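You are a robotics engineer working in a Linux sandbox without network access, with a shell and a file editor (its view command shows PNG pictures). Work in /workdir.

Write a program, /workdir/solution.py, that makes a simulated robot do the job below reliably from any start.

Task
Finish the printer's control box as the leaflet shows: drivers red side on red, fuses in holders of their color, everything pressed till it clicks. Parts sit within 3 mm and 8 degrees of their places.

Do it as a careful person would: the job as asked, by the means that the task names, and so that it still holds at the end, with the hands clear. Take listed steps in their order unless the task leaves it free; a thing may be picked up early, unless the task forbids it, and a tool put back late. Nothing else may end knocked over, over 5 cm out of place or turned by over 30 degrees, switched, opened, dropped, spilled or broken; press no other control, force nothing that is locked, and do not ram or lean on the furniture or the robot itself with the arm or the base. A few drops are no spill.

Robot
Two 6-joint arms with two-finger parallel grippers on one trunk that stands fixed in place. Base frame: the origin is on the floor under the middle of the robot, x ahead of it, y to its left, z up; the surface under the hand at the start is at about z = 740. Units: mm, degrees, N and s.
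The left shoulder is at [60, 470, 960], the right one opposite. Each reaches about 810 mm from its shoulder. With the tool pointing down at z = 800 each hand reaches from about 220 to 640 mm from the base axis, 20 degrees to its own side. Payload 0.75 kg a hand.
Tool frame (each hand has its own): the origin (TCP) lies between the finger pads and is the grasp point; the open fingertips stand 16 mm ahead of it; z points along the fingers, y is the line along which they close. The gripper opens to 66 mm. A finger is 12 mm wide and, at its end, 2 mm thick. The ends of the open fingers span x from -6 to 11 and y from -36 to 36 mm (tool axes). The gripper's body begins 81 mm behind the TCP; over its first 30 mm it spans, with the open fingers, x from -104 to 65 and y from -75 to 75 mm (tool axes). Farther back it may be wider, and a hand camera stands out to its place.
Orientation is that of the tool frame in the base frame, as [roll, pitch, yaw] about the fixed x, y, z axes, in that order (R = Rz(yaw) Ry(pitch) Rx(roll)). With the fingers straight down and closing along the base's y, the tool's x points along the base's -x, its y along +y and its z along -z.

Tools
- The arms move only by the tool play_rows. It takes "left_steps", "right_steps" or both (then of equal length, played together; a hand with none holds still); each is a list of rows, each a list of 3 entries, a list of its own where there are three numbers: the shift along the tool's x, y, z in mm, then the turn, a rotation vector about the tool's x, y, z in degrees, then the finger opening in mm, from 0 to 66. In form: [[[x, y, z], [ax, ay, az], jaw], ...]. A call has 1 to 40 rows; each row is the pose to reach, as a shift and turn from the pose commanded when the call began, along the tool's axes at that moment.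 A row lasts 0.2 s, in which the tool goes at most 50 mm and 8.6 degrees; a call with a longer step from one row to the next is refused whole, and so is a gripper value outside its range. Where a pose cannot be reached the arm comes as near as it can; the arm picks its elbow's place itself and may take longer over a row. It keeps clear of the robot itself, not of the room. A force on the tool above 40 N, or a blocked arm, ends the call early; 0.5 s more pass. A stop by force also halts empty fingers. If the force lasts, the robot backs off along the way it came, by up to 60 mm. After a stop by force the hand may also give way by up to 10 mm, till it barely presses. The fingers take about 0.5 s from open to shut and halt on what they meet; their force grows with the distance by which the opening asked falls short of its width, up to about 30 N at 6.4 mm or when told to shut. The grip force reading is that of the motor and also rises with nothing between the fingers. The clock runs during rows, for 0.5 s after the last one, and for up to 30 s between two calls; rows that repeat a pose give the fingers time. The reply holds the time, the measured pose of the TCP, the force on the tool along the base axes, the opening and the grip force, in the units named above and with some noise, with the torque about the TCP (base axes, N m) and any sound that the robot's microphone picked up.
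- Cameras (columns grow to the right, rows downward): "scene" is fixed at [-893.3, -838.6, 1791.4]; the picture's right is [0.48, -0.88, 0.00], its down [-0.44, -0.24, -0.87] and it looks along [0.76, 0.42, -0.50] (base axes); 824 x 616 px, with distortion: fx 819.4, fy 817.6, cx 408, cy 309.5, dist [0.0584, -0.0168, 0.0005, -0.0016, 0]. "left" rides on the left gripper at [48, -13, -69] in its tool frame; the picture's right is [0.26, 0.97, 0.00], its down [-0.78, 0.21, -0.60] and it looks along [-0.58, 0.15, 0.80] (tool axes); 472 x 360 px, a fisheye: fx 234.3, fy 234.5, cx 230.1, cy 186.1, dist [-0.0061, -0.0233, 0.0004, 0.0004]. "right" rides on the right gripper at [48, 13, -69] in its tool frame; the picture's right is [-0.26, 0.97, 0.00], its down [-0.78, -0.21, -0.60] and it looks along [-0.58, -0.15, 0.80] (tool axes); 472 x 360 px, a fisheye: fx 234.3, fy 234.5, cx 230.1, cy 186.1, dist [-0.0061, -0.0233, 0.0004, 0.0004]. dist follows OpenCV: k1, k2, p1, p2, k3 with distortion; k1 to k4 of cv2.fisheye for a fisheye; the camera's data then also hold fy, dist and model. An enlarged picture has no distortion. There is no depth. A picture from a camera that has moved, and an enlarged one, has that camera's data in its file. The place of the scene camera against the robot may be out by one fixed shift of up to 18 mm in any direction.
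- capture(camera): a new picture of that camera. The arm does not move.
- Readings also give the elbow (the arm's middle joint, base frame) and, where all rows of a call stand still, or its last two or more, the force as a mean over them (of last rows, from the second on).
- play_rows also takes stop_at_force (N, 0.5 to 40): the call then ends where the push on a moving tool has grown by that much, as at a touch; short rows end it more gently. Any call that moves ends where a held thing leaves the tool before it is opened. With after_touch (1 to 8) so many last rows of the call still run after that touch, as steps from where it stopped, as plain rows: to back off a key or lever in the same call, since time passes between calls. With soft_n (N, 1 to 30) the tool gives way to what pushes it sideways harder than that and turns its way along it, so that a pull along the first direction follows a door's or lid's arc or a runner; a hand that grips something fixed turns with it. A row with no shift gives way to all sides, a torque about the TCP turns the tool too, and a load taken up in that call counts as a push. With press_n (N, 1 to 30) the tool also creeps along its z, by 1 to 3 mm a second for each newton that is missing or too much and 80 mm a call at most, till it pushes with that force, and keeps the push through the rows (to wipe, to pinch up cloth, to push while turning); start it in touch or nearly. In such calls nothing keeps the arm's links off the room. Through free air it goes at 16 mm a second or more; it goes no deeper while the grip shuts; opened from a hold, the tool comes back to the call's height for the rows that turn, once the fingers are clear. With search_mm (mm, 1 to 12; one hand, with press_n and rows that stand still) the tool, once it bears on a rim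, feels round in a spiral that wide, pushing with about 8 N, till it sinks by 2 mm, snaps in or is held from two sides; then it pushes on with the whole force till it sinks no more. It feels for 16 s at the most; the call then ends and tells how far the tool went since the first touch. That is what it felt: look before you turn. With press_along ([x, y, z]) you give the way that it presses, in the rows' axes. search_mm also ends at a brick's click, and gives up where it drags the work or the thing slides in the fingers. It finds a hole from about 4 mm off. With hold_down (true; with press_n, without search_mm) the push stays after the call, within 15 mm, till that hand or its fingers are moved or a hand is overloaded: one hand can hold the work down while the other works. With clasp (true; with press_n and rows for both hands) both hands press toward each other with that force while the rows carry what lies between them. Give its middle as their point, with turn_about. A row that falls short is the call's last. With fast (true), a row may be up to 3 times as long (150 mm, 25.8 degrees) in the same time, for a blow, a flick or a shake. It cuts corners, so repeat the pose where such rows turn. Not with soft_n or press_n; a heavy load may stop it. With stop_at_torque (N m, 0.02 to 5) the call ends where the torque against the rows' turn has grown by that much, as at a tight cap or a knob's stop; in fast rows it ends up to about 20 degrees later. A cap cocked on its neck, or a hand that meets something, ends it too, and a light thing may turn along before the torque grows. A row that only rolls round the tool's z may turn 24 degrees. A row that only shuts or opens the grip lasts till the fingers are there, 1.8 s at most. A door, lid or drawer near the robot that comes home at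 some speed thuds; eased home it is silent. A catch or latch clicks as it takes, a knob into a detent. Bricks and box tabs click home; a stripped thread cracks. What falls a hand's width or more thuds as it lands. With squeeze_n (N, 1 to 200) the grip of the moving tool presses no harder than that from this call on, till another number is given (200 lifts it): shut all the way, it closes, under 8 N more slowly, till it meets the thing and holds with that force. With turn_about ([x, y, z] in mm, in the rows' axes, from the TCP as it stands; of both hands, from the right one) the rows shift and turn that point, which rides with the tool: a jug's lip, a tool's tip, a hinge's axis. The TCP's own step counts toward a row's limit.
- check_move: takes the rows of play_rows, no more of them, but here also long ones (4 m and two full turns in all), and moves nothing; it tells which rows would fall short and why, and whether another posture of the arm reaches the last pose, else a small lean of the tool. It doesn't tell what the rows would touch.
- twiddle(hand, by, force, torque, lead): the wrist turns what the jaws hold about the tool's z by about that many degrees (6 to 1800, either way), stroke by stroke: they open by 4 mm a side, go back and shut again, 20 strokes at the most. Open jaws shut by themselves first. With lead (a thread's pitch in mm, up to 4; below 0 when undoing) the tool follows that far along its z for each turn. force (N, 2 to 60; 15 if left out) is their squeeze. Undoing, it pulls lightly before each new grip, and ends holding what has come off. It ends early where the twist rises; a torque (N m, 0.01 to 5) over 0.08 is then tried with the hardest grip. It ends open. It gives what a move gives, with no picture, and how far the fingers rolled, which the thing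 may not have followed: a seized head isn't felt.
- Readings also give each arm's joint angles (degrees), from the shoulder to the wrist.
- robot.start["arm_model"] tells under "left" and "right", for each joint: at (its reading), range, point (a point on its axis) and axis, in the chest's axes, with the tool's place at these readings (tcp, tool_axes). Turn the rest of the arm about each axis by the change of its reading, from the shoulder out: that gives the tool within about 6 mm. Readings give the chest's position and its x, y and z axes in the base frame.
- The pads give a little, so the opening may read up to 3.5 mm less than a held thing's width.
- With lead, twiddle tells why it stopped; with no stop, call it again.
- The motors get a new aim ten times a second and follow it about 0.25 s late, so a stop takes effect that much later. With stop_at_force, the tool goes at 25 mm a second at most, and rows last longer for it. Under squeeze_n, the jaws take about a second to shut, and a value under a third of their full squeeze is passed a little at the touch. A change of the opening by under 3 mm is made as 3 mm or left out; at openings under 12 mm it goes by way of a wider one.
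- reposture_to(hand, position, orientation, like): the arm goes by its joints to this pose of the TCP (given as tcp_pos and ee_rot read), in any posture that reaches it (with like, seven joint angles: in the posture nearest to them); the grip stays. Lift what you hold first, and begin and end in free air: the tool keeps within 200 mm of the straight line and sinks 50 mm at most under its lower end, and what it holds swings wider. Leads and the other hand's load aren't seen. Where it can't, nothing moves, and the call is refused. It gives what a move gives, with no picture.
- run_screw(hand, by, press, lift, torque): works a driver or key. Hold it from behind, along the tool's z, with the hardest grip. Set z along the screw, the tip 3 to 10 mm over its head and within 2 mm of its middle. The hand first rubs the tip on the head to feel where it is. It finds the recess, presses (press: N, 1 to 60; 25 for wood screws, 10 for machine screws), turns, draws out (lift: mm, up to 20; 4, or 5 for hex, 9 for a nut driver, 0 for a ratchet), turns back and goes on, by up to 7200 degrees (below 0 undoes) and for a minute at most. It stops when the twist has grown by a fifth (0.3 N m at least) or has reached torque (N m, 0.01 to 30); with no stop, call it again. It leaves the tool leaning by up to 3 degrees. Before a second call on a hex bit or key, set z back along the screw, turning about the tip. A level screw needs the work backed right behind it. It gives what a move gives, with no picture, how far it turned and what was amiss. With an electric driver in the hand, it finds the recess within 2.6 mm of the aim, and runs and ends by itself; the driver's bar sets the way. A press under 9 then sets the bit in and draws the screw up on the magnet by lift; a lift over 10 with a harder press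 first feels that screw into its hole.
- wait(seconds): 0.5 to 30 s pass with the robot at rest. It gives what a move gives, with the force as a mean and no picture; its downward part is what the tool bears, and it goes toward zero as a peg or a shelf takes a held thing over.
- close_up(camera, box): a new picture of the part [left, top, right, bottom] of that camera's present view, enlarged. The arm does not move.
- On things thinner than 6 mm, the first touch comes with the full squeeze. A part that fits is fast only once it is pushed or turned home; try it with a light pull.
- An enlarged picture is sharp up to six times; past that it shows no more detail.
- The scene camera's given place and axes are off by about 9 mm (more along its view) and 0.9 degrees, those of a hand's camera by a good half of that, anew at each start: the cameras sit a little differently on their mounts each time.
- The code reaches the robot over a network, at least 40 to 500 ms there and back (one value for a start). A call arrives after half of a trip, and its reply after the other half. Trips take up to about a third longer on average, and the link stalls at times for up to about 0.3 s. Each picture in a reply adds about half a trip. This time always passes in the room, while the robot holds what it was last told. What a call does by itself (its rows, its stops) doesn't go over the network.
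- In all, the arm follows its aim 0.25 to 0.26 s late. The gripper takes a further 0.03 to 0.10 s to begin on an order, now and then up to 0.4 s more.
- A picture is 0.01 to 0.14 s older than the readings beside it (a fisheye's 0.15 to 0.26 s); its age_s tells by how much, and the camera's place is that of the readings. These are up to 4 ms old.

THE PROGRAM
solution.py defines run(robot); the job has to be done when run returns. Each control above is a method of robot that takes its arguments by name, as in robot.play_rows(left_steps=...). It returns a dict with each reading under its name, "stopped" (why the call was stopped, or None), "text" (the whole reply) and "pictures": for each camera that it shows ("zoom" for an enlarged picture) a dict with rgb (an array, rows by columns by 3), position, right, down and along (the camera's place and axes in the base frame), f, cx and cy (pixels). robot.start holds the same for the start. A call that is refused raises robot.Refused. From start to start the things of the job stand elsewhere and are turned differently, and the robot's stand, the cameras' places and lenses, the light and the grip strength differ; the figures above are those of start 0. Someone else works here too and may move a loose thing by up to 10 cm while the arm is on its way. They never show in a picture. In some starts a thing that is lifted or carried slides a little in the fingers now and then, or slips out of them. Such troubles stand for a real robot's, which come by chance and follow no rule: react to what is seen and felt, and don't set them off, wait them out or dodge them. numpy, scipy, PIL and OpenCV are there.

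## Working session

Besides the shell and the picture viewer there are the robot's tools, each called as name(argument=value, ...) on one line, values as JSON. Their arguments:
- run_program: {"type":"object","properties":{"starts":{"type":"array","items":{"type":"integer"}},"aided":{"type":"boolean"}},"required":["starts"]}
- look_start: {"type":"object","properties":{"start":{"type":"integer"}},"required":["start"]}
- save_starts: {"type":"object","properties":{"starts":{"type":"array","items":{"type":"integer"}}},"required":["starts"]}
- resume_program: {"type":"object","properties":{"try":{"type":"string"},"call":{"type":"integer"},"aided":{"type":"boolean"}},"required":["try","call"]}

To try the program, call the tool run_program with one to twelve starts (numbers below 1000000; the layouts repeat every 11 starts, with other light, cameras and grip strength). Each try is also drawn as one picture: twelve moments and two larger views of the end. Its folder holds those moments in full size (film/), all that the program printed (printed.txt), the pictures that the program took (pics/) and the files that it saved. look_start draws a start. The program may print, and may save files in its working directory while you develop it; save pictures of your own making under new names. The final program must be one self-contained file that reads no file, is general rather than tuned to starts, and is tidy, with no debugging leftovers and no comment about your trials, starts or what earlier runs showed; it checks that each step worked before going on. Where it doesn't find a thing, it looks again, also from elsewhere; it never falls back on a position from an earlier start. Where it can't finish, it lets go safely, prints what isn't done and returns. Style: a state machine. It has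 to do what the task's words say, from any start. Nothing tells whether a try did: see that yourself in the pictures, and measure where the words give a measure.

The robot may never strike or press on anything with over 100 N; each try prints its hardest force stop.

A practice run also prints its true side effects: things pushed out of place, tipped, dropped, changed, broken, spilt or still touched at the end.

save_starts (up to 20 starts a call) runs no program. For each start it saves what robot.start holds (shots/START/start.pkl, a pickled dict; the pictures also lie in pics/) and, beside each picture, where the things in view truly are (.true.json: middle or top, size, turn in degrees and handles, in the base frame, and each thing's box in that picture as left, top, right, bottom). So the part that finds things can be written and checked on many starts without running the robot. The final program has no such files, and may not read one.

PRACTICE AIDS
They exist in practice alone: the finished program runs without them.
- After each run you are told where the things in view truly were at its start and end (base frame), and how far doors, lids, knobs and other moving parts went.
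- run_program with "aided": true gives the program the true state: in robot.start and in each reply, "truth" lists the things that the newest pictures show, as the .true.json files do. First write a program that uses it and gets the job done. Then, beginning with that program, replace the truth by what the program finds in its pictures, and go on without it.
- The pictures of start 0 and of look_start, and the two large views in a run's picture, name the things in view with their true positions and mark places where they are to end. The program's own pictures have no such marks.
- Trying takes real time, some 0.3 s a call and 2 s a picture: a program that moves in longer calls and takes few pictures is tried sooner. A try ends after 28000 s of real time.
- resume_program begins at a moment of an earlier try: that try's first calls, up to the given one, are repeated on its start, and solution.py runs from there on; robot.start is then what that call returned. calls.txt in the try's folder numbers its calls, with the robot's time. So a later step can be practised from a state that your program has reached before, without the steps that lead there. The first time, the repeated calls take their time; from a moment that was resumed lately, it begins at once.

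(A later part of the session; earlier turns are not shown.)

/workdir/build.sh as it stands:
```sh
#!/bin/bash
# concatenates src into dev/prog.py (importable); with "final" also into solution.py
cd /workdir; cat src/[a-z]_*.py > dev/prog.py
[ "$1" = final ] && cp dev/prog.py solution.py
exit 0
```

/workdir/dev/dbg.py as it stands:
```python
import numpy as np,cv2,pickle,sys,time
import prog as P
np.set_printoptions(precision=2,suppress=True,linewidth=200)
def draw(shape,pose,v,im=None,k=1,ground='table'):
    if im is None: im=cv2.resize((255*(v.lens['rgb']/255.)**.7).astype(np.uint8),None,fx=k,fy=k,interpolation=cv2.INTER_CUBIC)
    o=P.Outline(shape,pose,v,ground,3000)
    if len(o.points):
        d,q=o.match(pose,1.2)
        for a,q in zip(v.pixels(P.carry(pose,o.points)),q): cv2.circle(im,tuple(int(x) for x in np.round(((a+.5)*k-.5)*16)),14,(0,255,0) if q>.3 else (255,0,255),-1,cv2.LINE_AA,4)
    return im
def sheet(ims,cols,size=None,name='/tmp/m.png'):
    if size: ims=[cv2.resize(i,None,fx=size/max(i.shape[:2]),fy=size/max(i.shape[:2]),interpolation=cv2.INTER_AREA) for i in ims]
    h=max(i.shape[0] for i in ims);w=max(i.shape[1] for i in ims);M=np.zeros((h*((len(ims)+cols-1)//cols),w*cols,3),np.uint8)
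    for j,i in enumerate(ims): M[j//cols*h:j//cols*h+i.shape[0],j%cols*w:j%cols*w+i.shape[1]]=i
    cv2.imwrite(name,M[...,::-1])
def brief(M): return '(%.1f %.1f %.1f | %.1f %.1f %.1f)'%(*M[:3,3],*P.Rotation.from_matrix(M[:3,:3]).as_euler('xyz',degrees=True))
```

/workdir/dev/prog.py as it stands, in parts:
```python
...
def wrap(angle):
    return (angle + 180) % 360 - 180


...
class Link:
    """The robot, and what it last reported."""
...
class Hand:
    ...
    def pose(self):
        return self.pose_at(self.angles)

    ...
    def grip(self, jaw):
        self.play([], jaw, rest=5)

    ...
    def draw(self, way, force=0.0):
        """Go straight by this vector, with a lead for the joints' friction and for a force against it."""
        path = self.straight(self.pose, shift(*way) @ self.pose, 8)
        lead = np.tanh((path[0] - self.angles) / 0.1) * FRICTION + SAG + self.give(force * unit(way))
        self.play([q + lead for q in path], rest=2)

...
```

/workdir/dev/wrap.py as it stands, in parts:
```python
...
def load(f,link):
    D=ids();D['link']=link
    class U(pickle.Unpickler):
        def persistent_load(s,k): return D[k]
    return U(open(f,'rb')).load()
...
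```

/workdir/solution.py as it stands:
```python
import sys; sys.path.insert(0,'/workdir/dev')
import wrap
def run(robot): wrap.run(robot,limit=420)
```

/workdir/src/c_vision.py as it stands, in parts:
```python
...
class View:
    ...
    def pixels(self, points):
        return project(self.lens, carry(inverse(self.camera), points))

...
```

```bash
cd /workdir; grep -n "^[A-Z]" runs/031_start7/log.txt | awk '{printf "%s %s | ", $1, $2}' ; echo; awk '/^OFFER/{n++} n>=1' runs/031_start7/log.txt | cut -c1-190 | head -90
```

```text
1:WAKE c0 | 4:SEARCH c8 | 7:CALIBRATE c13 | 17:SEARCH c30 | 44:CHOOSE c75 | 46:PICK c75 | 53:SET_DOWN c83 | 54:CHOOSE c87 | 56:PICK c87 | 61:PULL c95 | 63:CHOOSE c100 | 65:PICK c100 | 73:HAND_OVER c111 | 80:OFFER c123 | 82:ALIGN c128 | 99:PRESS c142 | 109:RELEASE c149 | 111:CHOOSE c151 | 113:PICK c151 | 120:HAND_OVER c161 | 127:OFFER c173 | 129:ALIGN c177 | 156:PRESS c204 | 166:RECOVER c214 | 169:CHOOSE c219 | 170:OFFER c219 | 172:ALIGN c223 | 199:PRESS c248 | 209:RELEASE c255 | 211:CHOOSE c257 | 213:PICK c257 | 220:SET_DOWN c265 | 221:CHOOSE c269 | 223:PICK c269 | 230:HAND_OVER c278 | 237:OFFER c288 | 239:ALIGN c292 | 272:RECOVER c320 | 275:CHOOSE c325 | 276:OFFER c325 | 278:ALIGN c329 | 290:PRESS c337 | 300:RECOVER c347 | 303:CHOOSE c352 | 304:OFFER c352 | 306:ALIGN c356 | 323:PRESS c371 | 333:RECOVER c381 | 336:CHOOSE c386 | 337:OFFER c386 | 339:ALIGN c390 | 351:PRESS c397 | 361:RECOVER c407 | 364:CHOOSE c412 | 365:SET_DOWN c412 | 366:CHOOSE c417 | 368:PICK c417 | 375:END c424 | 
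OFFER c123 t288 real441
   #47 c128 inspect BOX 0.74 (447.9 222.8 741.3 | -0.2 0.1 159.1)
ALIGN c128 t314 real487
   line_up c129 left miss [ 0.4 -0.8  1.1  0.3 -0.2  0. ]
   #48 c131 measure_seat BOX 0.60 (448.1 224.5 739.8 | -1.0 0.1 159.1)
   #49 c131 measure_seat BOX 0.58 (448.0 223.1 741.1 | -0.4 0.2 159.1)
   #50 c131 fit DRIVER 0.66 (497.9 179.4 811.4 | 1.6 -0.6 160.2)
   measure_seating c131 [ 0.3  1.1 16.7  2.6 -0.7  1.1] F [ 0.2 -1.3  2.3] hold (-3.0 0.7 13.1 | -177.6 -1.0 -91.1)
   line_up c135 left miss [ 0.1 -0.9  0.1  0.1 -0.   0. ]
   #51 c137 measure_seat BOX 0.58 (447.9 224.8 740.3 | -1.6 0.2 159.3)
   #52 c137 measure_seat BOX 0.59 (448.4 222.5 741.5 | -0.4 0.2 159.1)
   #53 c137 fit DRIVER 0.67 (497.8 181.3 803.4 | -3.2 -0.3 158.6)
   measure_seating c137 [ 0.8 -0.8  8.2 -1.6 -0.4 -0.7] F [ 1.3 -1.   1.4] hold (-2.6 0.5 12.9 | -179.9 -0.8 -90.6)
   line_up c139 left miss [ 0.1  0.2 -0.5 -0.2  0.1  0.1]
   #54 c141 measure_seat BOX 0.57 (447.9 224.4 739.8 | -1.2 0.3 159.1)
   #55 c141 measure_seat BOX 0.58 (448.3 222.9 741.1 | -0.4 0.2 159.1)
   #56 c141 fit DRIVER 0.68 (498.5 180.4 804.1 | -2.1 0.2 158.9)
   measure_seating c141 [-0.2 -0.3  9.2 -0.9 -0.1 -0.3] F [ 0.6 -1.6  2.7] hold (-2.6 0.5 12.8 | 179.7 -0.6 -90.3)
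   glide miss [ 0.4  0.6 -1.8] dq [ 1  1 -6 -1  7  0]
PRESS c142 t348 real558
   #57 c144 measure_seat BOX 0.52 (447.7 224.0 739.9 | -0.3 -0.2 159.0)
   #58 c144 measure_seat BOX 0.59 (448.2 223.1 741.1 | -0.4 0.1 159.1)
   #59 c144 fit DRIVER 0.68 (499.0 180.4 795.8 | 0.6 -0.4 159.5)
   measure_seating c144 [-0.3 -0.   1.   0.9 -0.2  0.5] F [-1.4 -0.9  6.7] hold (-2.8 0.4 12.7 | -177.6 -0.2 -90.7)
   c146 heard snap
   #60 c149 measure_seat BOX 0.56 (448.1 224.8 740.0 | -1.7 0.2 159.4)
   #61 c149 measure_seat BOX 0.59 (448.3 222.5 741.2 | -0.4 0.1 159.1)
   #62 c149 fit DRIVER 0.72 (498.7 180.7 794.8 | -1.2 0.4 159.4)
   measure_seating c149 [-0.  -0.1  0.1  0.5  0.3 -0. ] F [ 5.6 -3.   7.9] hold (-2.8 0.5 12.3 | -179.4 -0.9 -90.6)
RELEASE c149 t355 real581
   c151 heard pop
CHOOSE c151 t362 real592
   plan right pass driver (521.4 -5.3 745.9 | 179.9 24.0 -108.1) tilt 24 skew 0 w 20.4 34.4 slide None
PICK c151 t362 real593
   #63 c154 inspect DRIVER 0.66 (521.0 -3.6 748.3 | -180.0 -76.4 -108.5)
   line_up c157 right miss [ 0.  -0.5  0.1  0.2 -0.  -0.1]
   glide miss [-0.1  0.   0.7] dq [ 0  2 -4  0  2  1]
   close_on c159 right miss [-0.6  0.3  1.5 -0.2  0.2  0. ] w 19.5 F [-9.7 -9.3  2.6]
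   #64 c161 measure_hold DRIVER 0.58 (513.7 -12.5 760.6 | 174.8 -79.6 -103.5)
   measure_hold (-0.1 -0.0 -3.7 | 178.7 79.4 178.3) w 19.5
HAND_OVER c161 t388 real630
   #65 c164 hand_over DRIVER 0.61 (361.5 -113.1 792.1 | -12.8 -48.6 -76.6)
   line_up c168 left miss [-0.6  0.4  0.2 -0.3  0.1 -0.1]
   glide miss [2.2 0.3 0.3] dq [-3 -3  6 -5 -5  7]
   close_on c170 left miss [ 2.   0.4  0.6 -0.1 -0.2  0.2] w 8.0 F [-5.1  6.2  1.8]
   #66 c173 measure_hold DRIVER 0.64 (360.6 -116.2 790.1 | -12.9 -48.6 -76.8)
   measure_hold (-1.7 -0.1 10.9 | 179.6 -0.1 -90.1) w 8.0
OFFER c173 t423 real696
   #67 c177 inspect BOX+ 0.71 (445.8 223.0 741.9 | -0.3 0.3 158.2)
ALIGN c177 t444 real732
   line_up c178 left miss [-0.6 -0.2 -0.5  0.   0.   0.1]
   #68 c180 measure_seat BOX+ 0.57 (446.0 225.8 741.1 | -1.4 -0.3 158.2)
   #69 c180 measure_seat BOX+ 0.56 (445.9 224.0 741.7 | -0.6 0.2 158.3)
   #70 c180 fit DRIVER 0.63 (469.4 187.7 813.2 | 3.0 0.4 159.8)
   measure_seating c180 [-0.5  2.8 17.7  4.4  0.7  1.6] F [ 0.5 -1.7  1.9] hold (-2.8 0.5 12.9 | -177.1 -0.2 -91.8)
   line_up c184 left miss [ 0.3  0.2 -0.   0.1  0.2  0.1]
   #71 c186 measure_seat BOX+ 0.51 (445.8 225.5 740.8 | -1.3 -0.3 158.1)
   #72 c186 measure_seat BOX+ 0.54 (445.4 224.1 741.6 | -0.6 0.1 158.4)
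   #73 c186 fit DRIVER 0.62 (470.3 191.1 804.3 | -2.2 -0.1 157.8)
   measure_seating c186 [-0.2 -0.7  8.9 -0.9  0.2 -0.3] F [-0.3  0.2  2.4] hold (-2.7 0.5 12.7 | -177.6 -0.5 -91.5)
   line_up c190 left miss [-0.3  1.1 -1.  -0.1 -0.   0.2]
   #74 c192 measure_seat BOX+ 0.53 (445.9 225.2 741.0 | -1.2 -0.1 158.1)
   #75 c192 measure_seat BOX+ 0.54 (445.5 223.7 741.8 | -0.6 0.1 158.3)
   #76 c192 fit DRIVER 0.61 (470.7 189.8 804.8 | -1.0 -0.3 157.9)
   measure_seating c192 [-1.1  0.3  9.1  0.2 -0.1 -0.2] F [-0.1  0.2  2.2] hold (-2.7 0.5 12.7 | -177.3 -0.4 -91.5)
   line_up c196 left miss [-0.4 -0.3  0.8 -0.1  0.2 -0.1]
   #77 c198 measure_seat BOX+ 0.53 (445.8 225.3 740.7 | -1.1 -0.3 158.0)
   #78 c198 measure_seat BOX+ 0.52 (445.7 223.8 741.9 | -0.6 0.1 158.3)
   #79 c198 fit DRIVER 0.61 (469.4 190.2 803.3 | -1.4 0.0 158.2)
   measure_seating c198 [ 0.3  0.5  8.  -0.3  0.3  0.1] F [ 0.7 -0.9  1.5] hold (-2.7 0.5 12.7 | -177.4 -0.5 -91.5)
   line_up c201 left miss [-0.3 -0.1 -0.7 -0.2 -0.2 -0.1]
   #80 c203 measure_seat BOX+ 0.52 (445.8 225.2 740.6 | -1.0 -0.2 158.0)
   #81 c203 measure_seat BOX+ 0.54 (446.0 223.9 741.2 | -0.5 0.2 158.3)
   #82 c203 fit DRIVER 0.61 (469.7 190.2 804.6 | -0.7 -0.1 158.0)
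   measure_seating c203 [-0.   0.4  9.3  0.3  0.1  0.1] F [-0.2 -0.7  2.5] hold (-2.7 0.5 12.7 | -177.1 -0.5 -91.5)
   glide miss [ 0.5  0.6 -4.5] dq [ 0 -3 -3  1  6 -1]
PRESS c204 t511 real853
   #83 c206 measure_seat BOX+ 0.48 (445.9 225.4 740.7 | -1.3 -0.4 158.1)
   #84 c206 measure_seat BOX+ 0.53 (445.6 223.9 741.2 | -0.5 0.1 158.4)
   #85 c206 fit DRIVER 0.64 (470.4 190.2 799.1 | -1.0 -0.0 158.0)
   measure_seating c206 [-0.5  0.1  3.8  0.3  0.3 -0. ] F [ 1.5 -2.3 12.2] hold (-2.6 0.5 12.5 | -177.4 -0.5 -91.4)
   #86 c214 measure_seat BOX+ 0.44 (445.7 226.2 741.2 | -1.7 -0.5 158.1)
   #87 c214 measure_seat BOX+ 0.53 (445.9 223.7 741.8 | -0.6 0.1 158.3)
   #88 c214 fit DRIVER 0.66 (469.7 191.2 797.8 | 0.9 0.5 158.0)
   measure_seating c214 [ 0.2 -0.1  2.4  2.6  1.  -0.1] F [ 3.8 -2.9  2. ] hold (-3.0 0.6 9.3 | -175.5 -1.0 -91.3)
!! press: the driver stays 2.4 mm above its seat
RECOVER c214 t523 real883
   #89 c219 measure_hold DRIVER 0.52 (462.3 196.2 816.1 | -1.6 -1.9 157.0)
   measure_hold (-2.4 0.1 8.3 | -177.4 -0.8 -90.3) w 8.0
CHOOSE c219 t532 real899
```

```bash
cd /workdir; for s in 0 4 6 7; do echo "== $s"; grep -E "heard|^!!|^RELEASE|^PRESS|stopped" runs/031_start$s/log.txt | cut -c1-70 | awk '{printf "%s; ", $0}' | sed 's/ real[0-9]*//g; s/ t[0-9]*;/;/g; s/   / /g'; echo; done; sed -n 148,153p runs/031_start7/calls.txt | cut -c1-600
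```

```text
== 0
!! search: the right hand stopped: out of reach; !! search: the right hand stopped: out of reach; !! search: no free way for the right hand; !! search: no free way for the right hand; PRESS c157;  c161 heard snap; RELEASE c164; PRESS c200;  c204 heard snap; RELEASE c207; PRESS c241;  c246 heard snap; RELEASE c249; PRESS c286;  c290 heard snap; RELEASE c293; PRESS c328;  c332 heard snap; RELEASE c335; PRESS c371;  c375 heard snap; RELEASE c378; PRESS c404;  c410 heard snap; RELEASE c413; 
== 4
PRESS c155;  c159 heard snap; RELEASE c162; PRESS c206;  c211 heard snap; RELEASE c214; PRESS c247;  c251 heard snap; RELEASE c254; PRESS c298;  c302 heard snap; RELEASE c305; PRESS c345;  c349 heard snap; RELEASE c352; PRESS c386;  c391 heard snap; RELEASE c394; !! align: the cover can't be lined up; 
== 6
PRESS c107; !! press: the driver has missed its seat; !! align: the driver can't be lined up; PRESS c194;  c199 heard snap; RELEASE c202; PRESS c247;  c251 heard snap; RELEASE c254; PRESS c301;  c305 heard snap; RELEASE c308; PRESS c351;  c356 heard snap; RELEASE c359; !! offer: the box is not where it was; 
== 7
PRESS c142;  c146 heard snap; RELEASE c149;  c151 heard pop; PRESS c204; !! press: the driver stays 2.4 mm above its seat; PRESS c248;  c252 heard snap; RELEASE c255;  c257 heard pop; !! align: the driver can't be lined up; PRESS c337; !! press: the driver stays 4.5 mm above its seat; PRESS c371; !! press: the driver stays 4.8 mm above its seat; PRESS c397; !! press: the driver stays 3.5 mm above its seat; 
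148 355.2 s close_up
149 355.5 s close_up
150 359.5 s play_rows
151 361.8 s play_rows
152 368.8 s play_rows
153 371.7 s play_rows
```

```bash
cd /workdir; cat src/b_shapes.py | sed -n 95,224p
```

```text
            inside = np.maximum.reduceat(enter, self.first, 1)
            outside = np.minimum.reduceat(np.where(slope > 0, reach, np.inf), self.first, 1)
            inside[(inside > outside) | (inside < 0)] = np.inf
            depth[batch] = inside.min(1)
            face[batch] = np.where(self.solid == inside.argmin(1)[:, None], enter, -np.inf).argmax(1)
        return depth, face


def cast(scene, eye, rays, ground="table"):
    """Distance to, and paint of, what each ray meets first in a list of (shape, pose)."""
    depth, paint = np.full(len(rays), np.inf), np.full(len(rays), PAINT[ground])
    for shape, pose in scene:
        reach, face = shape.cast(pose, eye, rays)
        nearer = reach < depth
        depth[nearer], paint[nearer] = reach[nearer], shape.paint[face[nearer]]
    return depth, paint


def solid_hull(shape, pose):
    return np.c_[carry(pose, shape.points), np.zeros(len(shape.points))]


def clearance(hull, scene):
    """How far a hull, given as points with radii, stays from a list of (shape, pose)."""
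    return min((shape.distance(pose, hull[:, :3]) - hull[:, 3]).min() for shape, pose in scene)


def block(x, y, width, depth, heights, paint, taper=0.0):
    square = np.array([(-1, -1), (1, -1), (1, 1), (-1, 1)])
    rings = [square * (width / 2 - inset, depth / 2 - inset) + (x, y) for inset in (0, taper)]
    return np.array([np.c_[ring, [z] * 4] for ring, z in zip(rings, heights)], float), paint


def drum(x, y, radii, heights, paint, sides=24):
    angle = np.arange(sides) * 2 * np.pi / sides
    rings = [np.c_[x + r * np.cos(angle), y + r * np.sin(angle), [z] * sides] for r, z in zip(radii, heights)]
    return np.array(rings), paint


@functools.lru_cache
def fingers(opening, pad=0.0):
    """Both fingers in the hand's frame, whose origin lies between their very ends."""
    def ring(side, x, y, z):
        x, y = (x[0] - pad, x[1] + pad), side * (opening / 2 + np.array([y[0] - pad, y[1] + pad]))
        return [(x[0], y[0], z), (x[1], y[0], z), (x[1], y[1], z), (x[0], y[1], z)]

    solids = []
    for side in (1, -1):
        tip = [ring(side, (-19.6, 12.8), (4.0, 19.4), -40), ring(side, (-5, 5), (-0.1, 1.6), pad)]
        root = [ring(side, (-40, 22), (3, 32), -76), ring(side, (-21, 14), (3, 21), -38)]
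        solids += [(np.array(tip, float), "black"), (np.array(root, float), "hidden")]
    return Shape(solids)


@functools.lru_cache
def gripper(opening, outward):
    """The fingers with the camera, the body and the wrist behind them."""
    return Shape(fingers(opening).solids + [
        block(45, -13 * outward, 32, 36, (-100, -72), "hidden"),
        block(-22, 0, 170, 150, (-160, -97), "hidden"),
        drum(0, 0, (50, 50), (-260, -160), "hidden", 8),
    ])


# The box, its origin on the table under its middle. Each part's own origin lies where it seats.
DRIVER_SEATS = [(x, 22, 55.24) for x in (-63, -35, -7, 21)]
FUSE_SEATS = {"red": (47, 22, 55.73), "yellow": (69, 22, 55.73)}
COVER_SEAT = (0, 0, 41)
SHAFT, SHAFT_TOP = (60, -31), 88
BOARD_TOP = 47

# What stands on the board, as the arguments of block().
FITTINGS = [
    *((x + side, y, 4.15, 22.3, (BOARD_TOP, z), paint)
      for x, y, z in DRIVER_SEATS for side, paint in ((-6.35, "red"), (6.35, "black"))),
    *((x, 49.3, 12.3, 5.7, (BOARD_TOP, 51.5), "white") for x, _, _ in DRIVER_SEATS),
    *((x, y, 8.8, 22.76, (BOARD_TOP, z), paint) for paint, (x, y, z) in FUSE_SEATS.items()),
    (-33, -31, 53.6, 23.6, (BOARD_TOP, 56.6), "black"),
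    (20, -32, 16, 16, (BOARD_TOP, 48.5), "black"),
    (*SHAFT, 11, 11, (BOARD_TOP, 54), "grey"),
]
BOX = Shape([
    block(0, 0, 172, 112, (3, 38), "slate"),
    block(0, 0, 186, 126, (38, 41), "grey"),
    block(0, 0, 179, 119, (41, 44), "grey"),
    block(0, 0, 179, 119, (44, 46.8), "grey", 2),
    block(0, 0, 172.4, 112.6, (46, 46.9), "black"),
    block(0, 0, 168, 108, (46, BOARD_TOP), "green"),
    block(-33, -31, 46.4, 16.2, (56, 56.7), "navy"),
    drum(*SHAFT, (3, 3), (54, SHAFT_TOP), "grey", 12),
    *(block(*fitting) for fitting in FITTINGS),
])
COVER = Shape([
    block(0, 0, 186, 126, (0, 38), "teal"),
    block(0, 3, 69, 30, (38, 56), "teal"),
    block(-33, -31, 48, 19, (37, 38.1), "grey"),
    drum(*SHAFT, (4.5, 4.5), (37, 38.1), "black", 16),
    *(block(7 * i, 3, 2.5, 18, (55, 56.1), "black") for i in range(-4, 5)),
])
DRIVER = Shape([
    *(block(x, 0, 2.5, 20.3, z, paint)
      for x, paint in ((-6.35, "red"), (6.35, "black")) for z in ((0, 2.5), (4.1, 4.5))),
    block(0, 0, 15.2, 20.4, (2.5, 4.1), "white"),
    block(0, 0, 9, 14, (4.65, 6), "grey"),
    block(0, 0, 8, 13.9, (6, 17.05), "black"),
    *(block(x, 0, 1, 14, (6, 17.1), "grey") for x in (-4, -2, 0, 2, 4)),
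    *(block(x, (i - 3.5) * 2.54, 0.6, 0.6, (-5.5, 0), "gold") for x in (-6.35, 6.35) for i in range(8)),
])
FUSES = {
    paint: Shape([
        block(0, 0, 4.9, 18.4, (0, 10.7), paint),
        block(0, 0, 5.9, 19.1, (10.7, 12.6), paint),
        *(block(0, y, 0.65, 5.4, (-6.6, 0), "grey") for y in (-4.8, 4.8)),
    ])
    for paint in FUSE_SEATS
}
KNOB = Shape([
    drum(0, 0, (12.1, 12.2), (0, 14.5), "orange"),
    drum(0, 0, (12.2, 11.0), (14.5, 18), "orange"),
    drum(0, 0, (3.2, 3.2), (-0.1, 1), "black", 12),
])
RACK = Shape([block(0, 0, 90, 40, (0, 3), "white"), *(block(x, 0, 9, 23, (3, 12), "white") for x in (-22, 22))])
FOREARM_SHAPE = Shape([block(150, 0, 380, 90, (-45, 45), "hidden")])

# What is fixed: the table, the robot's own stand, and the far end of the table with the leaflet.
TABLE_TOP = Shape([block(500, 0, 3000, 3000, (TABLE - 300, TABLE), "table")]), shift()
STAND = Shape([block(-200, 0, 760, 1400, (770, 833), "hidden")]), shift()
FAR_END = Shape([block(200, 0, 400, 2000, (0, 600), "hidden")]), shift(725, 0, TABLE) @ turn(y=15)
```

```bash
cd /workdir; cat dev/mk.sh; cat dev/ov.py | head -30; ls runs/031_start7 runs/031_start7/film; cd dev; python3 ov.py 031_start7 3 420 60-62 67 68 69
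```

```text
#!/bin/bash
# dev/mk.sh "<args of wrap.run>" : builds and writes a dev solution.py
cd /workdir; ./build.sh; (cd dev; python3 -c "import prog") || exit 1
printf "import sys; sys.path.insert(0,'/workdir/dev')\nimport wrap\ndef run(robot): wrap.run(robot,$1)\n" > solution.py
import sys,glob,cv2,numpy as np
# ov.py RUN cols size n1 n2-n3 ...   (RUN:n also works)
from dbg import sheet
ims=[]
for a in sys.argv[4:]:
    run,a=a.split(':') if ':' in a else (sys.argv[1],a);d=glob.glob(f'/workdir/runs/{run}*')[0]
    lo,hi=(a.split('-')*2)[:2]
    for n in range(int(lo),int(hi)+1): ims+=[cv2.imread(f)[...,::-1] for f in sorted(glob.glob(f'{d}/ov/{n:03d}*.jpg'))]
sheet(ims,int(sys.argv[2]),int(sys.argv[3]))
runs/031_start7:
calls.txt
film
film.png
log.txt
marks
ov
pics
printed.txt
rec
solution.py

runs/031_start7/film:
00_0s.png
01_42s.png
02_83s.png
03_112s.png
04_166s.png
05_236s.png
06_339s.png
07_478s.png
08_660s.png
09_779s.png
10_917s.png
11_1045s.png
```

View /tmp/m.png

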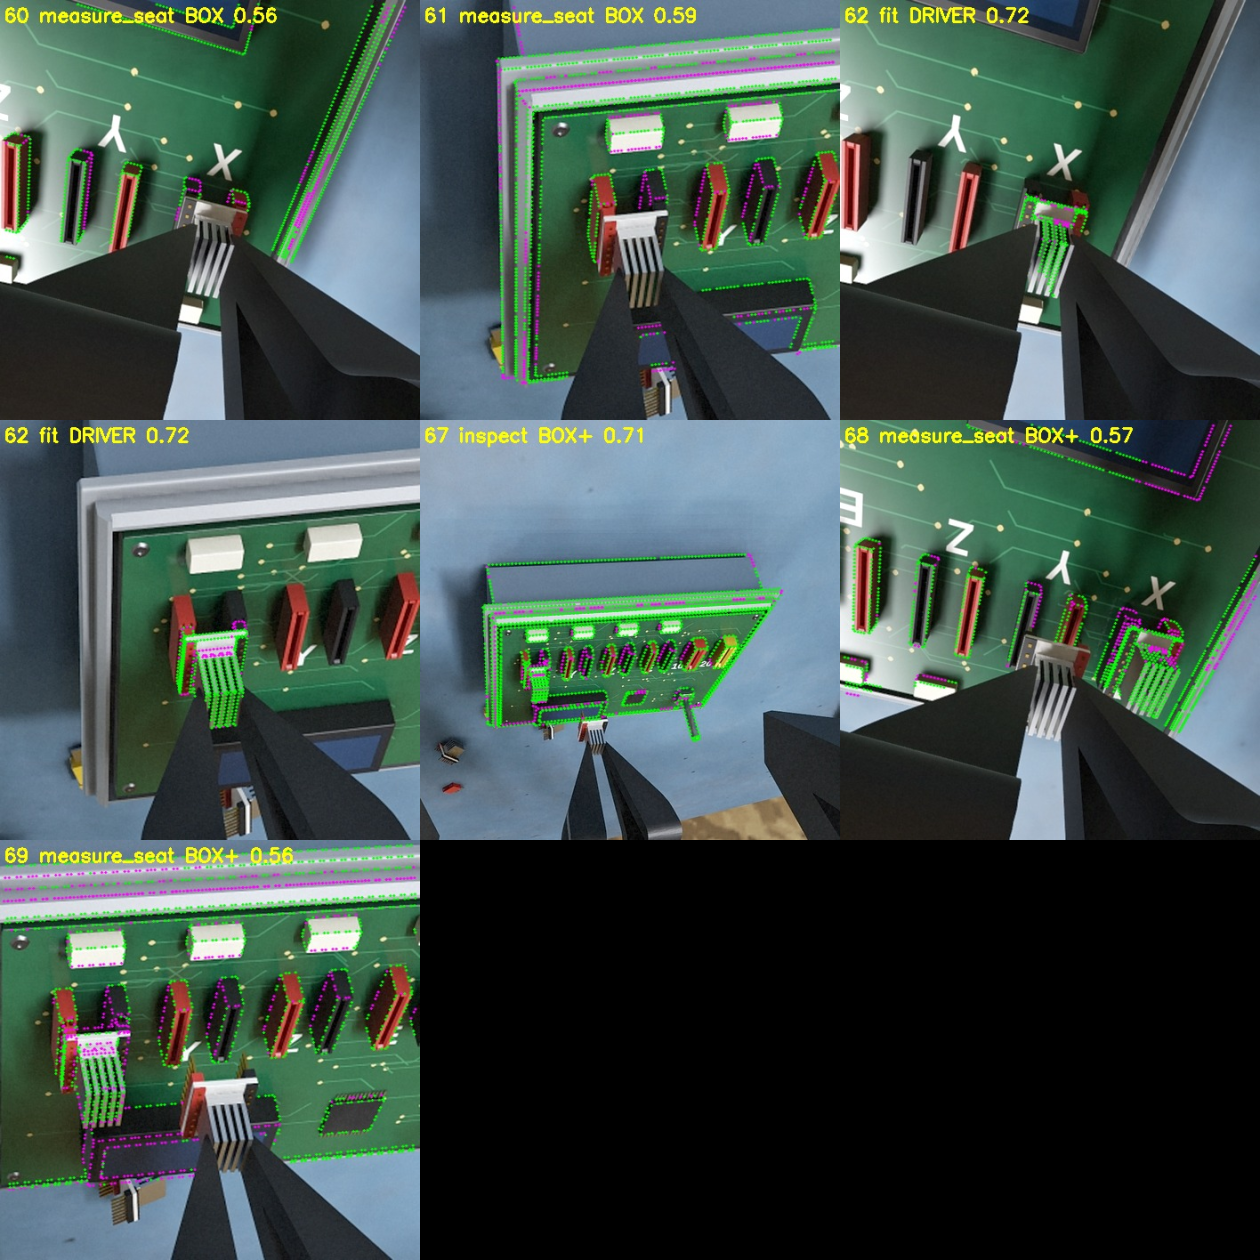

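```bash
cd /workdir; cat > solution.py <<'E'
import sys; sys.path.insert(0,'/workdir/dev')
import wrap, prog as P, numpy as np
def run(robot):
    link=P.Link(robot);job,st,n,link.latest=wrap.load('/workdir/runs/031_start7/marks/149.pkl',link)
    h=job.planner.fitter
    def show(t):
        L=link.latest;print(t,wrap.brief(h.pose),'w',h.width,'gf',L['left_gripper_force'],'F',L['left_wrist_force'],'T',L['left_torque'],'lag',(h.aim-h.angles),L.get('heard'))
    show('start')
    h.load=None
    h.grip(h.width+7);show('open')
    for i in range(6):
        h.draw(-3*h.pose[:3,2]);show('up')
E
sed -n 144,149p runs/031_start7/calls.txt; grep -n "STANDOFF =" src/*
```

```text
144 348.2 s close_up
145 352.2 s play_rows
146 353.7 s play_rows
147 355.0 s play_rows
148 355.2 s close_up
149 355.5 s close_up
src/f_plan.py:5:STANDOFF = 45       # from where a hand looks at what it is about to gripgrep: src/__pycache__: Is a directory
```

resume_program(try="031_start7", call=149)

```text
start 7: the program ran to its end; ended at 366 s after 7 calls; force stops 0; side effects: cb driver1 is still touched; picture: runs/032_start7/film.png
truly, at the start (base frame, mm): control box middle [596.0, 125.0, 784.0], turned 160.0 degrees; stepper driver middle [524.0, -8.0, 747.0], turned -109.0 degrees; stepper driver middle [401.0, 171.0, 747.0], turned -122.0 degrees; stepper driver middle [524.0, 338.0, 747.0], turned 165.0 degrees; stepper driver middle [627.0, 328.0, 747.0], turned -164.0 degrees; red fuse middle [670.0, 422.0, 743.0], turned 114.0 degrees; yellow fuse middle [564.0, 290.0, 743.0], turned -96.0 degrees; box cover middle [599.0, -141.0, 768.0], turned 4.0 degrees; menu knob middle [472.0, -72.0, 749.0], turned 0.0 degrees; fuse rack middle [697.0, 305.0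, 746.0], turned -90.0 degrees
truly, at the end (base frame, mm): control box middle [451.0, 224.0, 784.0], turned 159.0 degrees; stepper driver middle [524.0, -8.0, 747.0], turned -109.0 degrees; stepper driver middle [501.0, 181.0, 800.0], turned 159.0 degrees; stepper driver middle [524.0, 338.0, 747.0], turned 165.0 degrees; stepper driver middle [627.0, 328.0, 747.0], turned -164.0 degrees; red fuse middle [670.0, 422.0, 743.0], turned 114.0 degrees; yellow fuse middle [564.0, 290.0, 743.0], turned -96.0 degrees; box cover middle [599.0, -141.0, 768.0], turned 4.0 degrees; menu knob middle [472.0, -72.0, 749.0], turned 0.0 degrees; fuse rack middle [697.0, 305.0, 746.0], turned -90.0 degrees; leaflet middle [890.0, 193.0, 873.0], turned -91.0 degrees
start (499.2 183.0 807.2 | -179.6 -1.8 68.8) w 8.0 gf 33.2 F [5.6, -3.0, 7.9] T [-0.01, 0.09, -0.03] lag [ 0.  -0.4  0.1  0.   0.   0.1] None
open (497.1 184.5 804.7 | -179.3 -1.9 68.8) w 14.9 gf 0.1 F [2.1, -1.3, 1.9] T [0.03, 0.08, 0.02] lag [ 0.  -0.3 -0.6 -0.   0.3  0.1] None
up (496.1 185.2 805.0 | -178.9 -2.0 68.8) w 15.5 gf 2.2 F [6.5, -4.5, -2.8] T [0.03, 0.03, 0.0] lag [-0.  -1.5 -0.4 -0.   0.4  0. ] None
up (495.7 185.3 805.2 | -178.8 -2.0 68.8) w 16.0 gf 2.8 F [3.8, -2.1, -4.7] T [-0.09, -0.26, 0.01] lag [-0.  -1.4 -0.6 -0.   0.8  0. ] None
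up (495.7 185.3 805.4 | -178.8 -2.0 68.8) w 15.8 gf 2.5 F [3.4, -2.0, -3.9] T [-0.08, -0.16, -0.03] lag [-0.  -1.5 -0.6 -0.   0.9  0. ] None
up (495.8 185.5 805.4 | -178.8 -2.0 68.8) w 15.8 gf 2.8 F [4.4, -2.9, -3.6] T [-0.02, -0.13, 0.03] lag [-0.1 -1.5 -0.6 -0.   0.9  0. ] None
up (495.9 185.5 805.5 | -178.8 -2.0 68.8) w 15.8 gf 2.1 F [5.3, -3.1, -3.3] T [0.0, -0.08, 0.01] lag [-0.  -1.5 -0.6 -0.   0.9  0. ] None
up (495.9 185.6 805.6 | -178.8 -2.0 68.8) w 15.8 gf 1.8 F [3.3, -2.8, -3.4] T [-0.04, -0.15, -0.01] lag [-0.  -1.4 -0.6 -0.   0.9  0. ] None
```

```bash
cd /workdir; for s in 0 4 6 7; do echo "== $s"; awk '/measure_seating/{last=$0} /glide miss/{g=$0} /^PRESS/{print "pre ", last; print "     ", g; p=1;n=0;next} p&&/measure_seating|heard/{print "   ", $0} /^RELEASE|^RECOVER/{p=0}' runs/031_start$s/log.txt | sed 's/measure_seating//; s/  */ /g; s/hold (\([^|]*\)|.*/h \1/; s/glide miss/g/; s/dq.*//' | awk '/^pre/{printf "\n"} {printf "%s |", $0}' | sed 's/c[0-9]* heard//; s/pre c[0-9]*//' | cut -c1-330; echo; done
```

```text
== 0

 [-0.3 0.4 8. 0.5 0.2 -0.2] F [2.2 0. 2.3] h -1.8 0.0 11.0  | g [-0.7 0.6 -2.1]  | c159 [ 0.2 0. 1.2 0.5 0.6 -0.3] F [-0.5 -0.5 7.5] h -1.8 -0.0 11.0  |  snap | c164 [ 0.2 0.1 0.1 0.2 0.5 -0.4] F [3.3 0.7 8.1] h -1.7 0.0 11.0  |
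 [ 0. 0.1 8.3 0.3 -0.1 -0.4] F [0.6 0.1 3. ] h 0.3 -0.2 13.5  | g [ 0.2 0.3 -2.1]  | c202 [ 0.2 0.3 1. 0.5 -0. -0.3] F [ 1.5 -0.4 7.7] h 0.3 -0.3 13.5  |  snap | c207 [-0.1 0. -0.1 0.5 0.3 -0.3] F [2.8 2.4 4.5] h 0.3 -0.4 13.4  |
 [-0.3 -0.2 7.8 -0.2 0.3 0.2] F [1. 0.2 2.1] h -0.8 0.1 11.5  | g [-0.3 0.6 -2.4]  | c243 [ 0.3 -0.2 1.3 0. 0.5 0.2] F [ 0.9 -0.4 4.8] h -0.7 0.1 11.4  |  snap | c249 [0.1 0.2 0.2 0.3 0.6 0.2] F [1.4 2.5 6.1] h -0.6 -0.0 11.3  |
 [-0.2 -0. 8.7 -0.2 0.1 -0. ] F [ 0.9 -0.1 2.3] h 1.1 -0.2 12.0  | g [-0. 0.7 -1.8]  | c288 [ 0.1 0.1 1. 0.1 0. -0. ] F [-0.4 -0.6 7.5] h 1.2 -0.2 12.0  |  snap | c293 [-0.1 -0.1 -0.1 0. 0.1 -0. ] F [1.9 1.2 7.5] h 1.3 -0.2 11.9  |
 [ 0.1 -0.2 9.2 -0.4 0.6 -0.1] F [ 0.9 -0.1 2.2] h -2.2 -0.4 3.4  | g [-0.3 -0.3 -5.4]  | c330 [-0.1 -0.4 4.3 -1.3 0.7 -0.4] F [-0.6 -1.4 10.2] h -2.1 -0.3 3.3  |  snap | c335 [-0.5 -0.8 -0.4 -2.1 1.6 -0.3] F [4.1 1.7 8.7] h -2.4 -0.6 3.4  |
 [ 0.5 -0.1 10. -0.5 0.6 0.4] F [0.9 0.3 2.4] h -0.4 -0.4 2.6  | g [-1. -0.4 -5.4]  | c373 [-0.1 -0.8 4.3 -0.9 0.2 0.3] F [-1.8 -3. 10.8] h -0.4 -0.3 2.5  |  snap | c378 [-0.5 -0.7 -0.5 -0.8 1.1 0.5] F [2.9 1.6 6.8] h -0.7 -0.7 2.7  |
 [-0.1 0.4 18.8 -0.4 0.3 0.3] F [ 0.3 -1.4 0.9] h -0.6 -2.8 41.9  | g [-1.4 -1.6 -8.7]  | c406 [ 1.5 -1.2 7.4 -1.5 -0.3 0.2] F [-0.9 -1.2 15. ] h -0.8 -2.8 41.8  |  snap | c413 [-1.7 -0.8 -3.3 1.3 0.2 0.7] F [1. 0.8 5. ] h 0.1 -1.3 41.5  |

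== 4

 [-0.2 0. 8.7 0. -0.1 0.2] F [0.9 0.5 1.5] h 1.5 0.0 10.8  | g [ 0.1 0.1 -2. ]  | c157 [-0.1 0.5 1.4 -0. -0. 0.2] F [0.9 0.7 7.3] h 1.6 -0.0 10.6  |  snap | c162 [-0.1 0.2 0.3 -0. 0.3 -0.2] F [0.9 1.5 7.1] h 1.5 -0.2 10.6  |
 [ 0.4 0.1 8.7 0.1 -0.1 0. ] F [0.1 0.7 2.8] h 0.4 0.1 10.4  | g [-0.4 0.1 -2.1]  | c208 [ 0.2 0.5 1.2 0.3 -0.2 -0.2] F [ 2.1 -0.3 6.2] h 0.3 0.1 10.3  |  snap | c214 [-0. 0. 0.1 0.3 -0.2 0.1] F [2.6 3.2 6.6] h 0.4 0.1 10.1  |
 [-0.2 -0.1 8.4 -0.5 -0.1 0.3] F [0.1 0. 0.9] h 0.9 0.2 11.0  | g [-1.2 -0.5 -2.3]  | c249 [ 0.1 0.4 1.3 -0.1 -0.2 0.1] F [0.9 0.4 7.6] h 0.8 0.1 11.0  |  snap | c254 [ 0. -0.1 0.2 -0.2 -0.2 0.2] F [1.1 0.6 6.7] h 0.9 0.2 11.0  |
 [ 0.4 -0.1 8.5 -0.4 -0.3 -0.1] F [1.5 0.2 1.9] h 0.6 0.4 11.1  | g [-0.1 0.4 -2.1]  | c300 [-0.3 -0.1 1.1 -0.3 -0.2 -0.4] F [-0.6 -1.5 6.7] h 0.6 0.4 11.0  |  snap | c305 [-0.1 -0. 0. -0. 0.1 -0.8] F [1. 2.7 7.1] h 0.6 0.4 10.9  |
 [-0.4 -0.5 10.6 -0.2 0.7 -0.1] F [0.6 0.9 3. ] h 4.3 -0.0 9.5  | g [-1.4 0.4 -5.9]  | c347 [ 0.1 -1.6 5.6 -0.3 0.5 0.1] F [ 0.5 0. 12.5] h 4.3 0.0 9.4  |  snap | c352 [-0. -0.9 0.5 4.3 -1.7 0.3] F [0.1 0.1 7.6] h 5.3 0.5 8.2  |
 [-0.4 -0. 10.5 -0.5 0. 0.5] F [0.3 1.1 2.5] h -0.4 0.3 4.4  | g [-1.2 0.6 -6.5]  | c388 [ 0.1 -1.4 5.4 -0.6 0.2 0.4] F [-2. -1.7 10.5] h -0.4 0.3 4.4  |  snap | c394 [-0.2 0. -0.5 -0.2 1.1 0.1] F [2.1 0.9 8.7] h -0.3 -0.0 4.2  |

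== 6

 [-0.3 0.4 8.6 0.4 0.3 0.2] F [-1.2 -2.9 1.1] h 1.0 0.0 11.9  | g [-0.5 -0. -4.4]  | c109 [-0.6 1.9 1.4 3.8 1. 1.6] F [ 0.1 -0.4 3.8] h -0.1 0.2 14.4  |
 [-0.1 0. 8.8 0.1 -0.1 -0.2] F [0.6 1.5 1.2] h 1.1 -0.1 11.6  | g [-0.2 -0. -2.3]  | c196 [-0.3 0.2 1.4 0.4 -0.2 -0.4] F [-2.2 -4.8 5.8] h 1.0 -0.1 11.6  |  snap | c202 [ 0.1 -0.1 0.3 -0.1 0.2 -0.6] F [1. 2.8 5.1] h 1.1 -0.1 11.5  |
 [-0.1 -0.1 9.5 -0.3 -0. -0.2] F [-0.2 -1. 1.5] h 0.9 -0.0 11.0  | g [-0.7 0.2 -2.5]  | c249 [-0.4 0.3 1.4 -0.4 -0.3 -0.4] F [-2. -5.3 6.9] h 0.9 -0.1 10.9  |  snap | c254 [-0. -0.1 0.3 -0.7 -0.1 -0.6] F [-0.7 -1.5 7.6] h 1.0 -0.0 10.8  |
 [-0.2 -0.1 10.5 0.1 -0.3 -0. ] F [ 0.5 -1.4 1.6] h -1.6 0.1 13.3  | g [-0.3 -0.1 -1.8]  | c303 [-0.4 0.3 1.2 -0. -0.1 0. ] F [-3.3 -5.5 5.2] h -1.6 0.1 13.3  |  snap | c308 [-0.2 0.1 0.1 0.3 0.4 -0.1] F [0.5 1.2 6.7] h -1.6 0.2 13.2  |
 [-0.3 0.4 8.8 0.1 0.1 -0.1] F [ 0.8 -0.7 1.2] h -0.4 -0.0 10.6  | g [ 0.8 0.1 -2.1]  | c353 [-0.4 -0.2 1.1 0.5 0.3 0.1] F [1.8 1.2 6.4] h -0.4 0.0 10.7  |  snap | c359 [-0.1 0.1 -0. 0.3 0.4 -0.1] F [-1.7 -1.4 3.5] h -0.5 0.1 10.6  |

== 7

 [-0.2 -0.3 9.2 -0.9 -0.1 -0.3] F [ 0.6 -1.6 2.7] h -2.6 0.5 12.8  | g [ 0.4 0.6 -1.8]  | c144 [-0.3 -0. 1. 0.9 -0.2 0.5] F [-1.4 -0.9 6.7] h -2.8 0.4 12.7  |  snap | c149 [-0. -0.1 0.1 0.5 0.3 -0. ] F [ 5.6 -3. 7.9] h -2.8 0.5 12.3  |
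 [-0. 0.4 9.3 0.3 0.1 0.1] F [-0.2 -0.7 2.5] h -2.7 0.5 12.7  | g [ 0.5 0.6 -4.5]  | c206 [-0.5 0.1 3.8 0.3 0.3 -0. ] F [ 1.5 -2.3 12.2] h -2.6 0.5 12.5  | c214 [ 0.2 -0.1 2.4 2.6 1. -0.1] F [ 3.8 -2.9 2. ] h -3.0 0.6 9.3  |
 [ 0.2 -0.3 7.7 0.5 -0.5 -0.6] F [-0.8 0.1 1.3] h -2.4 0.4 9.0  | g [ 0.5 0.1 -2.2]  | c250 [ 0. -0.8 1.6 -1.2 -0.3 -0.1] F [ 0.3 -0.7 5.2] h -2.0 0.3 8.2  |  snap | c255 [ 0.1 -0.7 0.4 -1.4 0.1 -0.3] F [ 0. -0.8 5. ] h -1.9 0.3 8.2  |
 [-0.1 0.5 9.3 0.3 0.2 -0.2] F [ 1. -0.3 2.2] h -0.1 0.4 11.3  | g [ 0.8 0.8 -5.2]  | c339 [-0.6 0.1 4.8 0.7 0.5 -0.2] F [-1.6 0.4 15. ] h -0.1 0.4 11.3  | c347 [-0.5 -0. 4.5 2.2 1.1 0.1] F [ 4. -2.7 9.5] h -0.5 0.5 8.6  |
 [-0.1 0. 8.7 0.1 -0.2 0.2] F [-0.4 -0.4 1.9] h -0.4 0.3 8.4  | g [ 0.9 0.4 -5.5]  | c373 [-0.4 -0.2 5. -0. -0.2 0.5] F [-3.7 0.9 14.8] h -0.4 0.2 8.4  | c381 [-0.3 -0.4 4.8 0.7 0.3 0.6] F [ 0.1 -1. 8.3] h -0.5 0.3 7.5  |
 [-0.2 0.2 8.5 -0.2 -0.1 -0.8] F [ 0.6 -0.1 1.8] h -0.5 0.2 7.5  | g [ 0.9 0.3 -5.5]  | c399 [-0.4 0.1 4.7 0.7 -0.2 -0.4] F [-3.5 2.1 13.8] h -0.6 0.2 7.6  | c407 [ 0.4 -0.2 3.5 0.8 0.2 -0.2] F [ 2.2 -0.9 2.1] h -0.6 0.3 6.9  |
```

```bash
cd /workdir; grep -B3 -E "measure_seating c(206|339|373|399) " runs/031_start7/log.txt | cut -c1-120; ls runs/031_start7/pics | sed -n '1,3p;200,203p'; cat dev/dbg.py | head -50
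```

```text
   #83 c206 measure_seat BOX+ 0.48 (445.9 225.4 740.7 | -1.3 -0.4 158.1)
   #84 c206 measure_seat BOX+ 0.53 (445.6 223.9 741.2 | -0.5 0.1 158.4)
   #85 c206 fit DRIVER 0.64 (470.4 190.2 799.1 | -1.0 -0.0 158.0)
   measure_seating c206 [-0.5  0.1  3.8  0.3  0.3 -0. ] F [ 1.5 -2.3 12.2] hold (-2.6 0.5 12.5 | -177.4 -0.5 -91.4)
--
   #145 c339 measure_seat BOX+ 0.50 (442.9 226.1 740.6 | -0.5 0.2 156.6)
   #146 c339 measure_seat BOX+ 0.49 (441.8 225.6 741.5 | -0.4 -0.3 157.1)
   #147 c339 fit DRIVER 0.66 (440.8 202.4 800.4 | 0.2 0.7 156.4)
   measure_seating c339 [-0.6  0.1  4.8  0.7  0.5 -0.2] F [-1.6  0.4 15. ] hold (-0.1 0.4 11.3 | -177.6 -1.2 -90.9)
--
   #162 c373 measure_seat BOX+ 0.50 (442.9 226.0 740.6 | -0.3 0.3 156.6)
   #163 c373 measure_seat BOX+ 0.49 (441.3 225.8 742.3 | -0.4 -0.3 156.9)
   #164 c373 fit DRIVER 0.67 (440.7 202.9 800.7 | -0.3 0.0 157.1)
   measure_seating c373 [-0.4 -0.2  5.  -0.  -0.2  0.5] F [-3.7  0.9 14.8] hold (-0.4 0.2 8.4 | -176.4 -0.6 -91.2)
--
   #176 c399 measure_seat BOX+ 0.50 (442.9 225.8 740.7 | -0.3 0.3 156.6)
   #177 c399 measure_seat BOX+ 0.52 (442.2 224.7 742.4 | -0.4 -0.3 157.0)
   #178 c399 fit DRIVER 0.68 (440.4 202.4 800.6 | 0.4 0.1 156.2)
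   measure_seating c399 [-0.4  0.1  4.7  0.7 -0.2 -0.4] F [-3.5  2.1 13.8] hold (-0.6 0.2 7.6 | -175.2 -0.4 -90.9)
000_left.json
000_left.png
000_right.json
293_zoom.png
294_zoom.json
294_zoom.png
298_zoom.json
import numpy as np,cv2,pickle,sys,time
import prog as P
np.set_printoptions(precision=2,suppress=True,linewidth=200)
def draw(shape,pose,v,im=None,k=1,ground='table'):
    if im is None: im=cv2.resize((255*(v.lens['rgb']/255.)**.7).astype(np.uint8),None,fx=k,fy=k,interpolation=cv2.INTER_CUBIC)
    o=P.Outline(shape,pose,v,ground,3000)
    if len(o.points):
        d,q=o.match(pose,1.2)
        for a,q in zip(v.pixels(P.carry(pose,o.points)),q): cv2.circle(im,tuple(int(x) for x in np.round(((a+.5)*k-.5)*16)),14,(0,255,0) if q>.3 else (255,0,255),-1,cv2.LINE_AA,4)
    return im
def sheet(ims,cols,size=None,name='/tmp/m.png'):
    if size: ims=[cv2.resize(i,None,fx=size/max(i.shape[:2]),fy=size/max(i.shape[:2]),interpolation=cv2.INTER_AREA) for i in ims]
    h=max(i.shape[0] for i in ims);w=max(i.shape[1] for i in ims);M=np.zeros((h*((len(ims)+cols-1)//cols),w*cols,3),np.uint8)
    for j,i in enumerate(ims): M[j//cols*h:j//cols*h+i.shape[0],j%cols*w:j%cols*w+i.shape[1]]=i
    cv2.imwrite(name,M[...,::-1])
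def brief(M): return '(%.1f %.1f %.1f | %.1f %.1f %.1f)'%(*M[:3,3],*P.Rotation.from_matrix(M[:3,:3]).as_euler('xyz',degrees=True))
```

```bash
cd /workdir/dev; python3 - <<'E'
import wrap,dbg,prog as P,numpy as np,cv2
ims=[]
for n in (147,164,85):
    fn,c,a,k,r=wrap.load('/workdir/runs/031_start7/rec/%03d.pkl'%n,None)
    for v in a[2]:
        px=v.pixels(r[0][:3,3][None])[0]
        im=v.lens['rgb'];x,y=px.astype(int);h=75
        crop=im[max(0,y-h):y+h,max(0,x-h):x+h]
        ims.append(cv2.resize((255*(crop/255.)**.7).astype(np.uint8),None,fx=3,fy=3,interpolation=cv2.INTER_CUBIC))
dbg.sheet([ims[i] for i in (0,2,4,1,3,5)],3)
E
```

```text
(no output)
```

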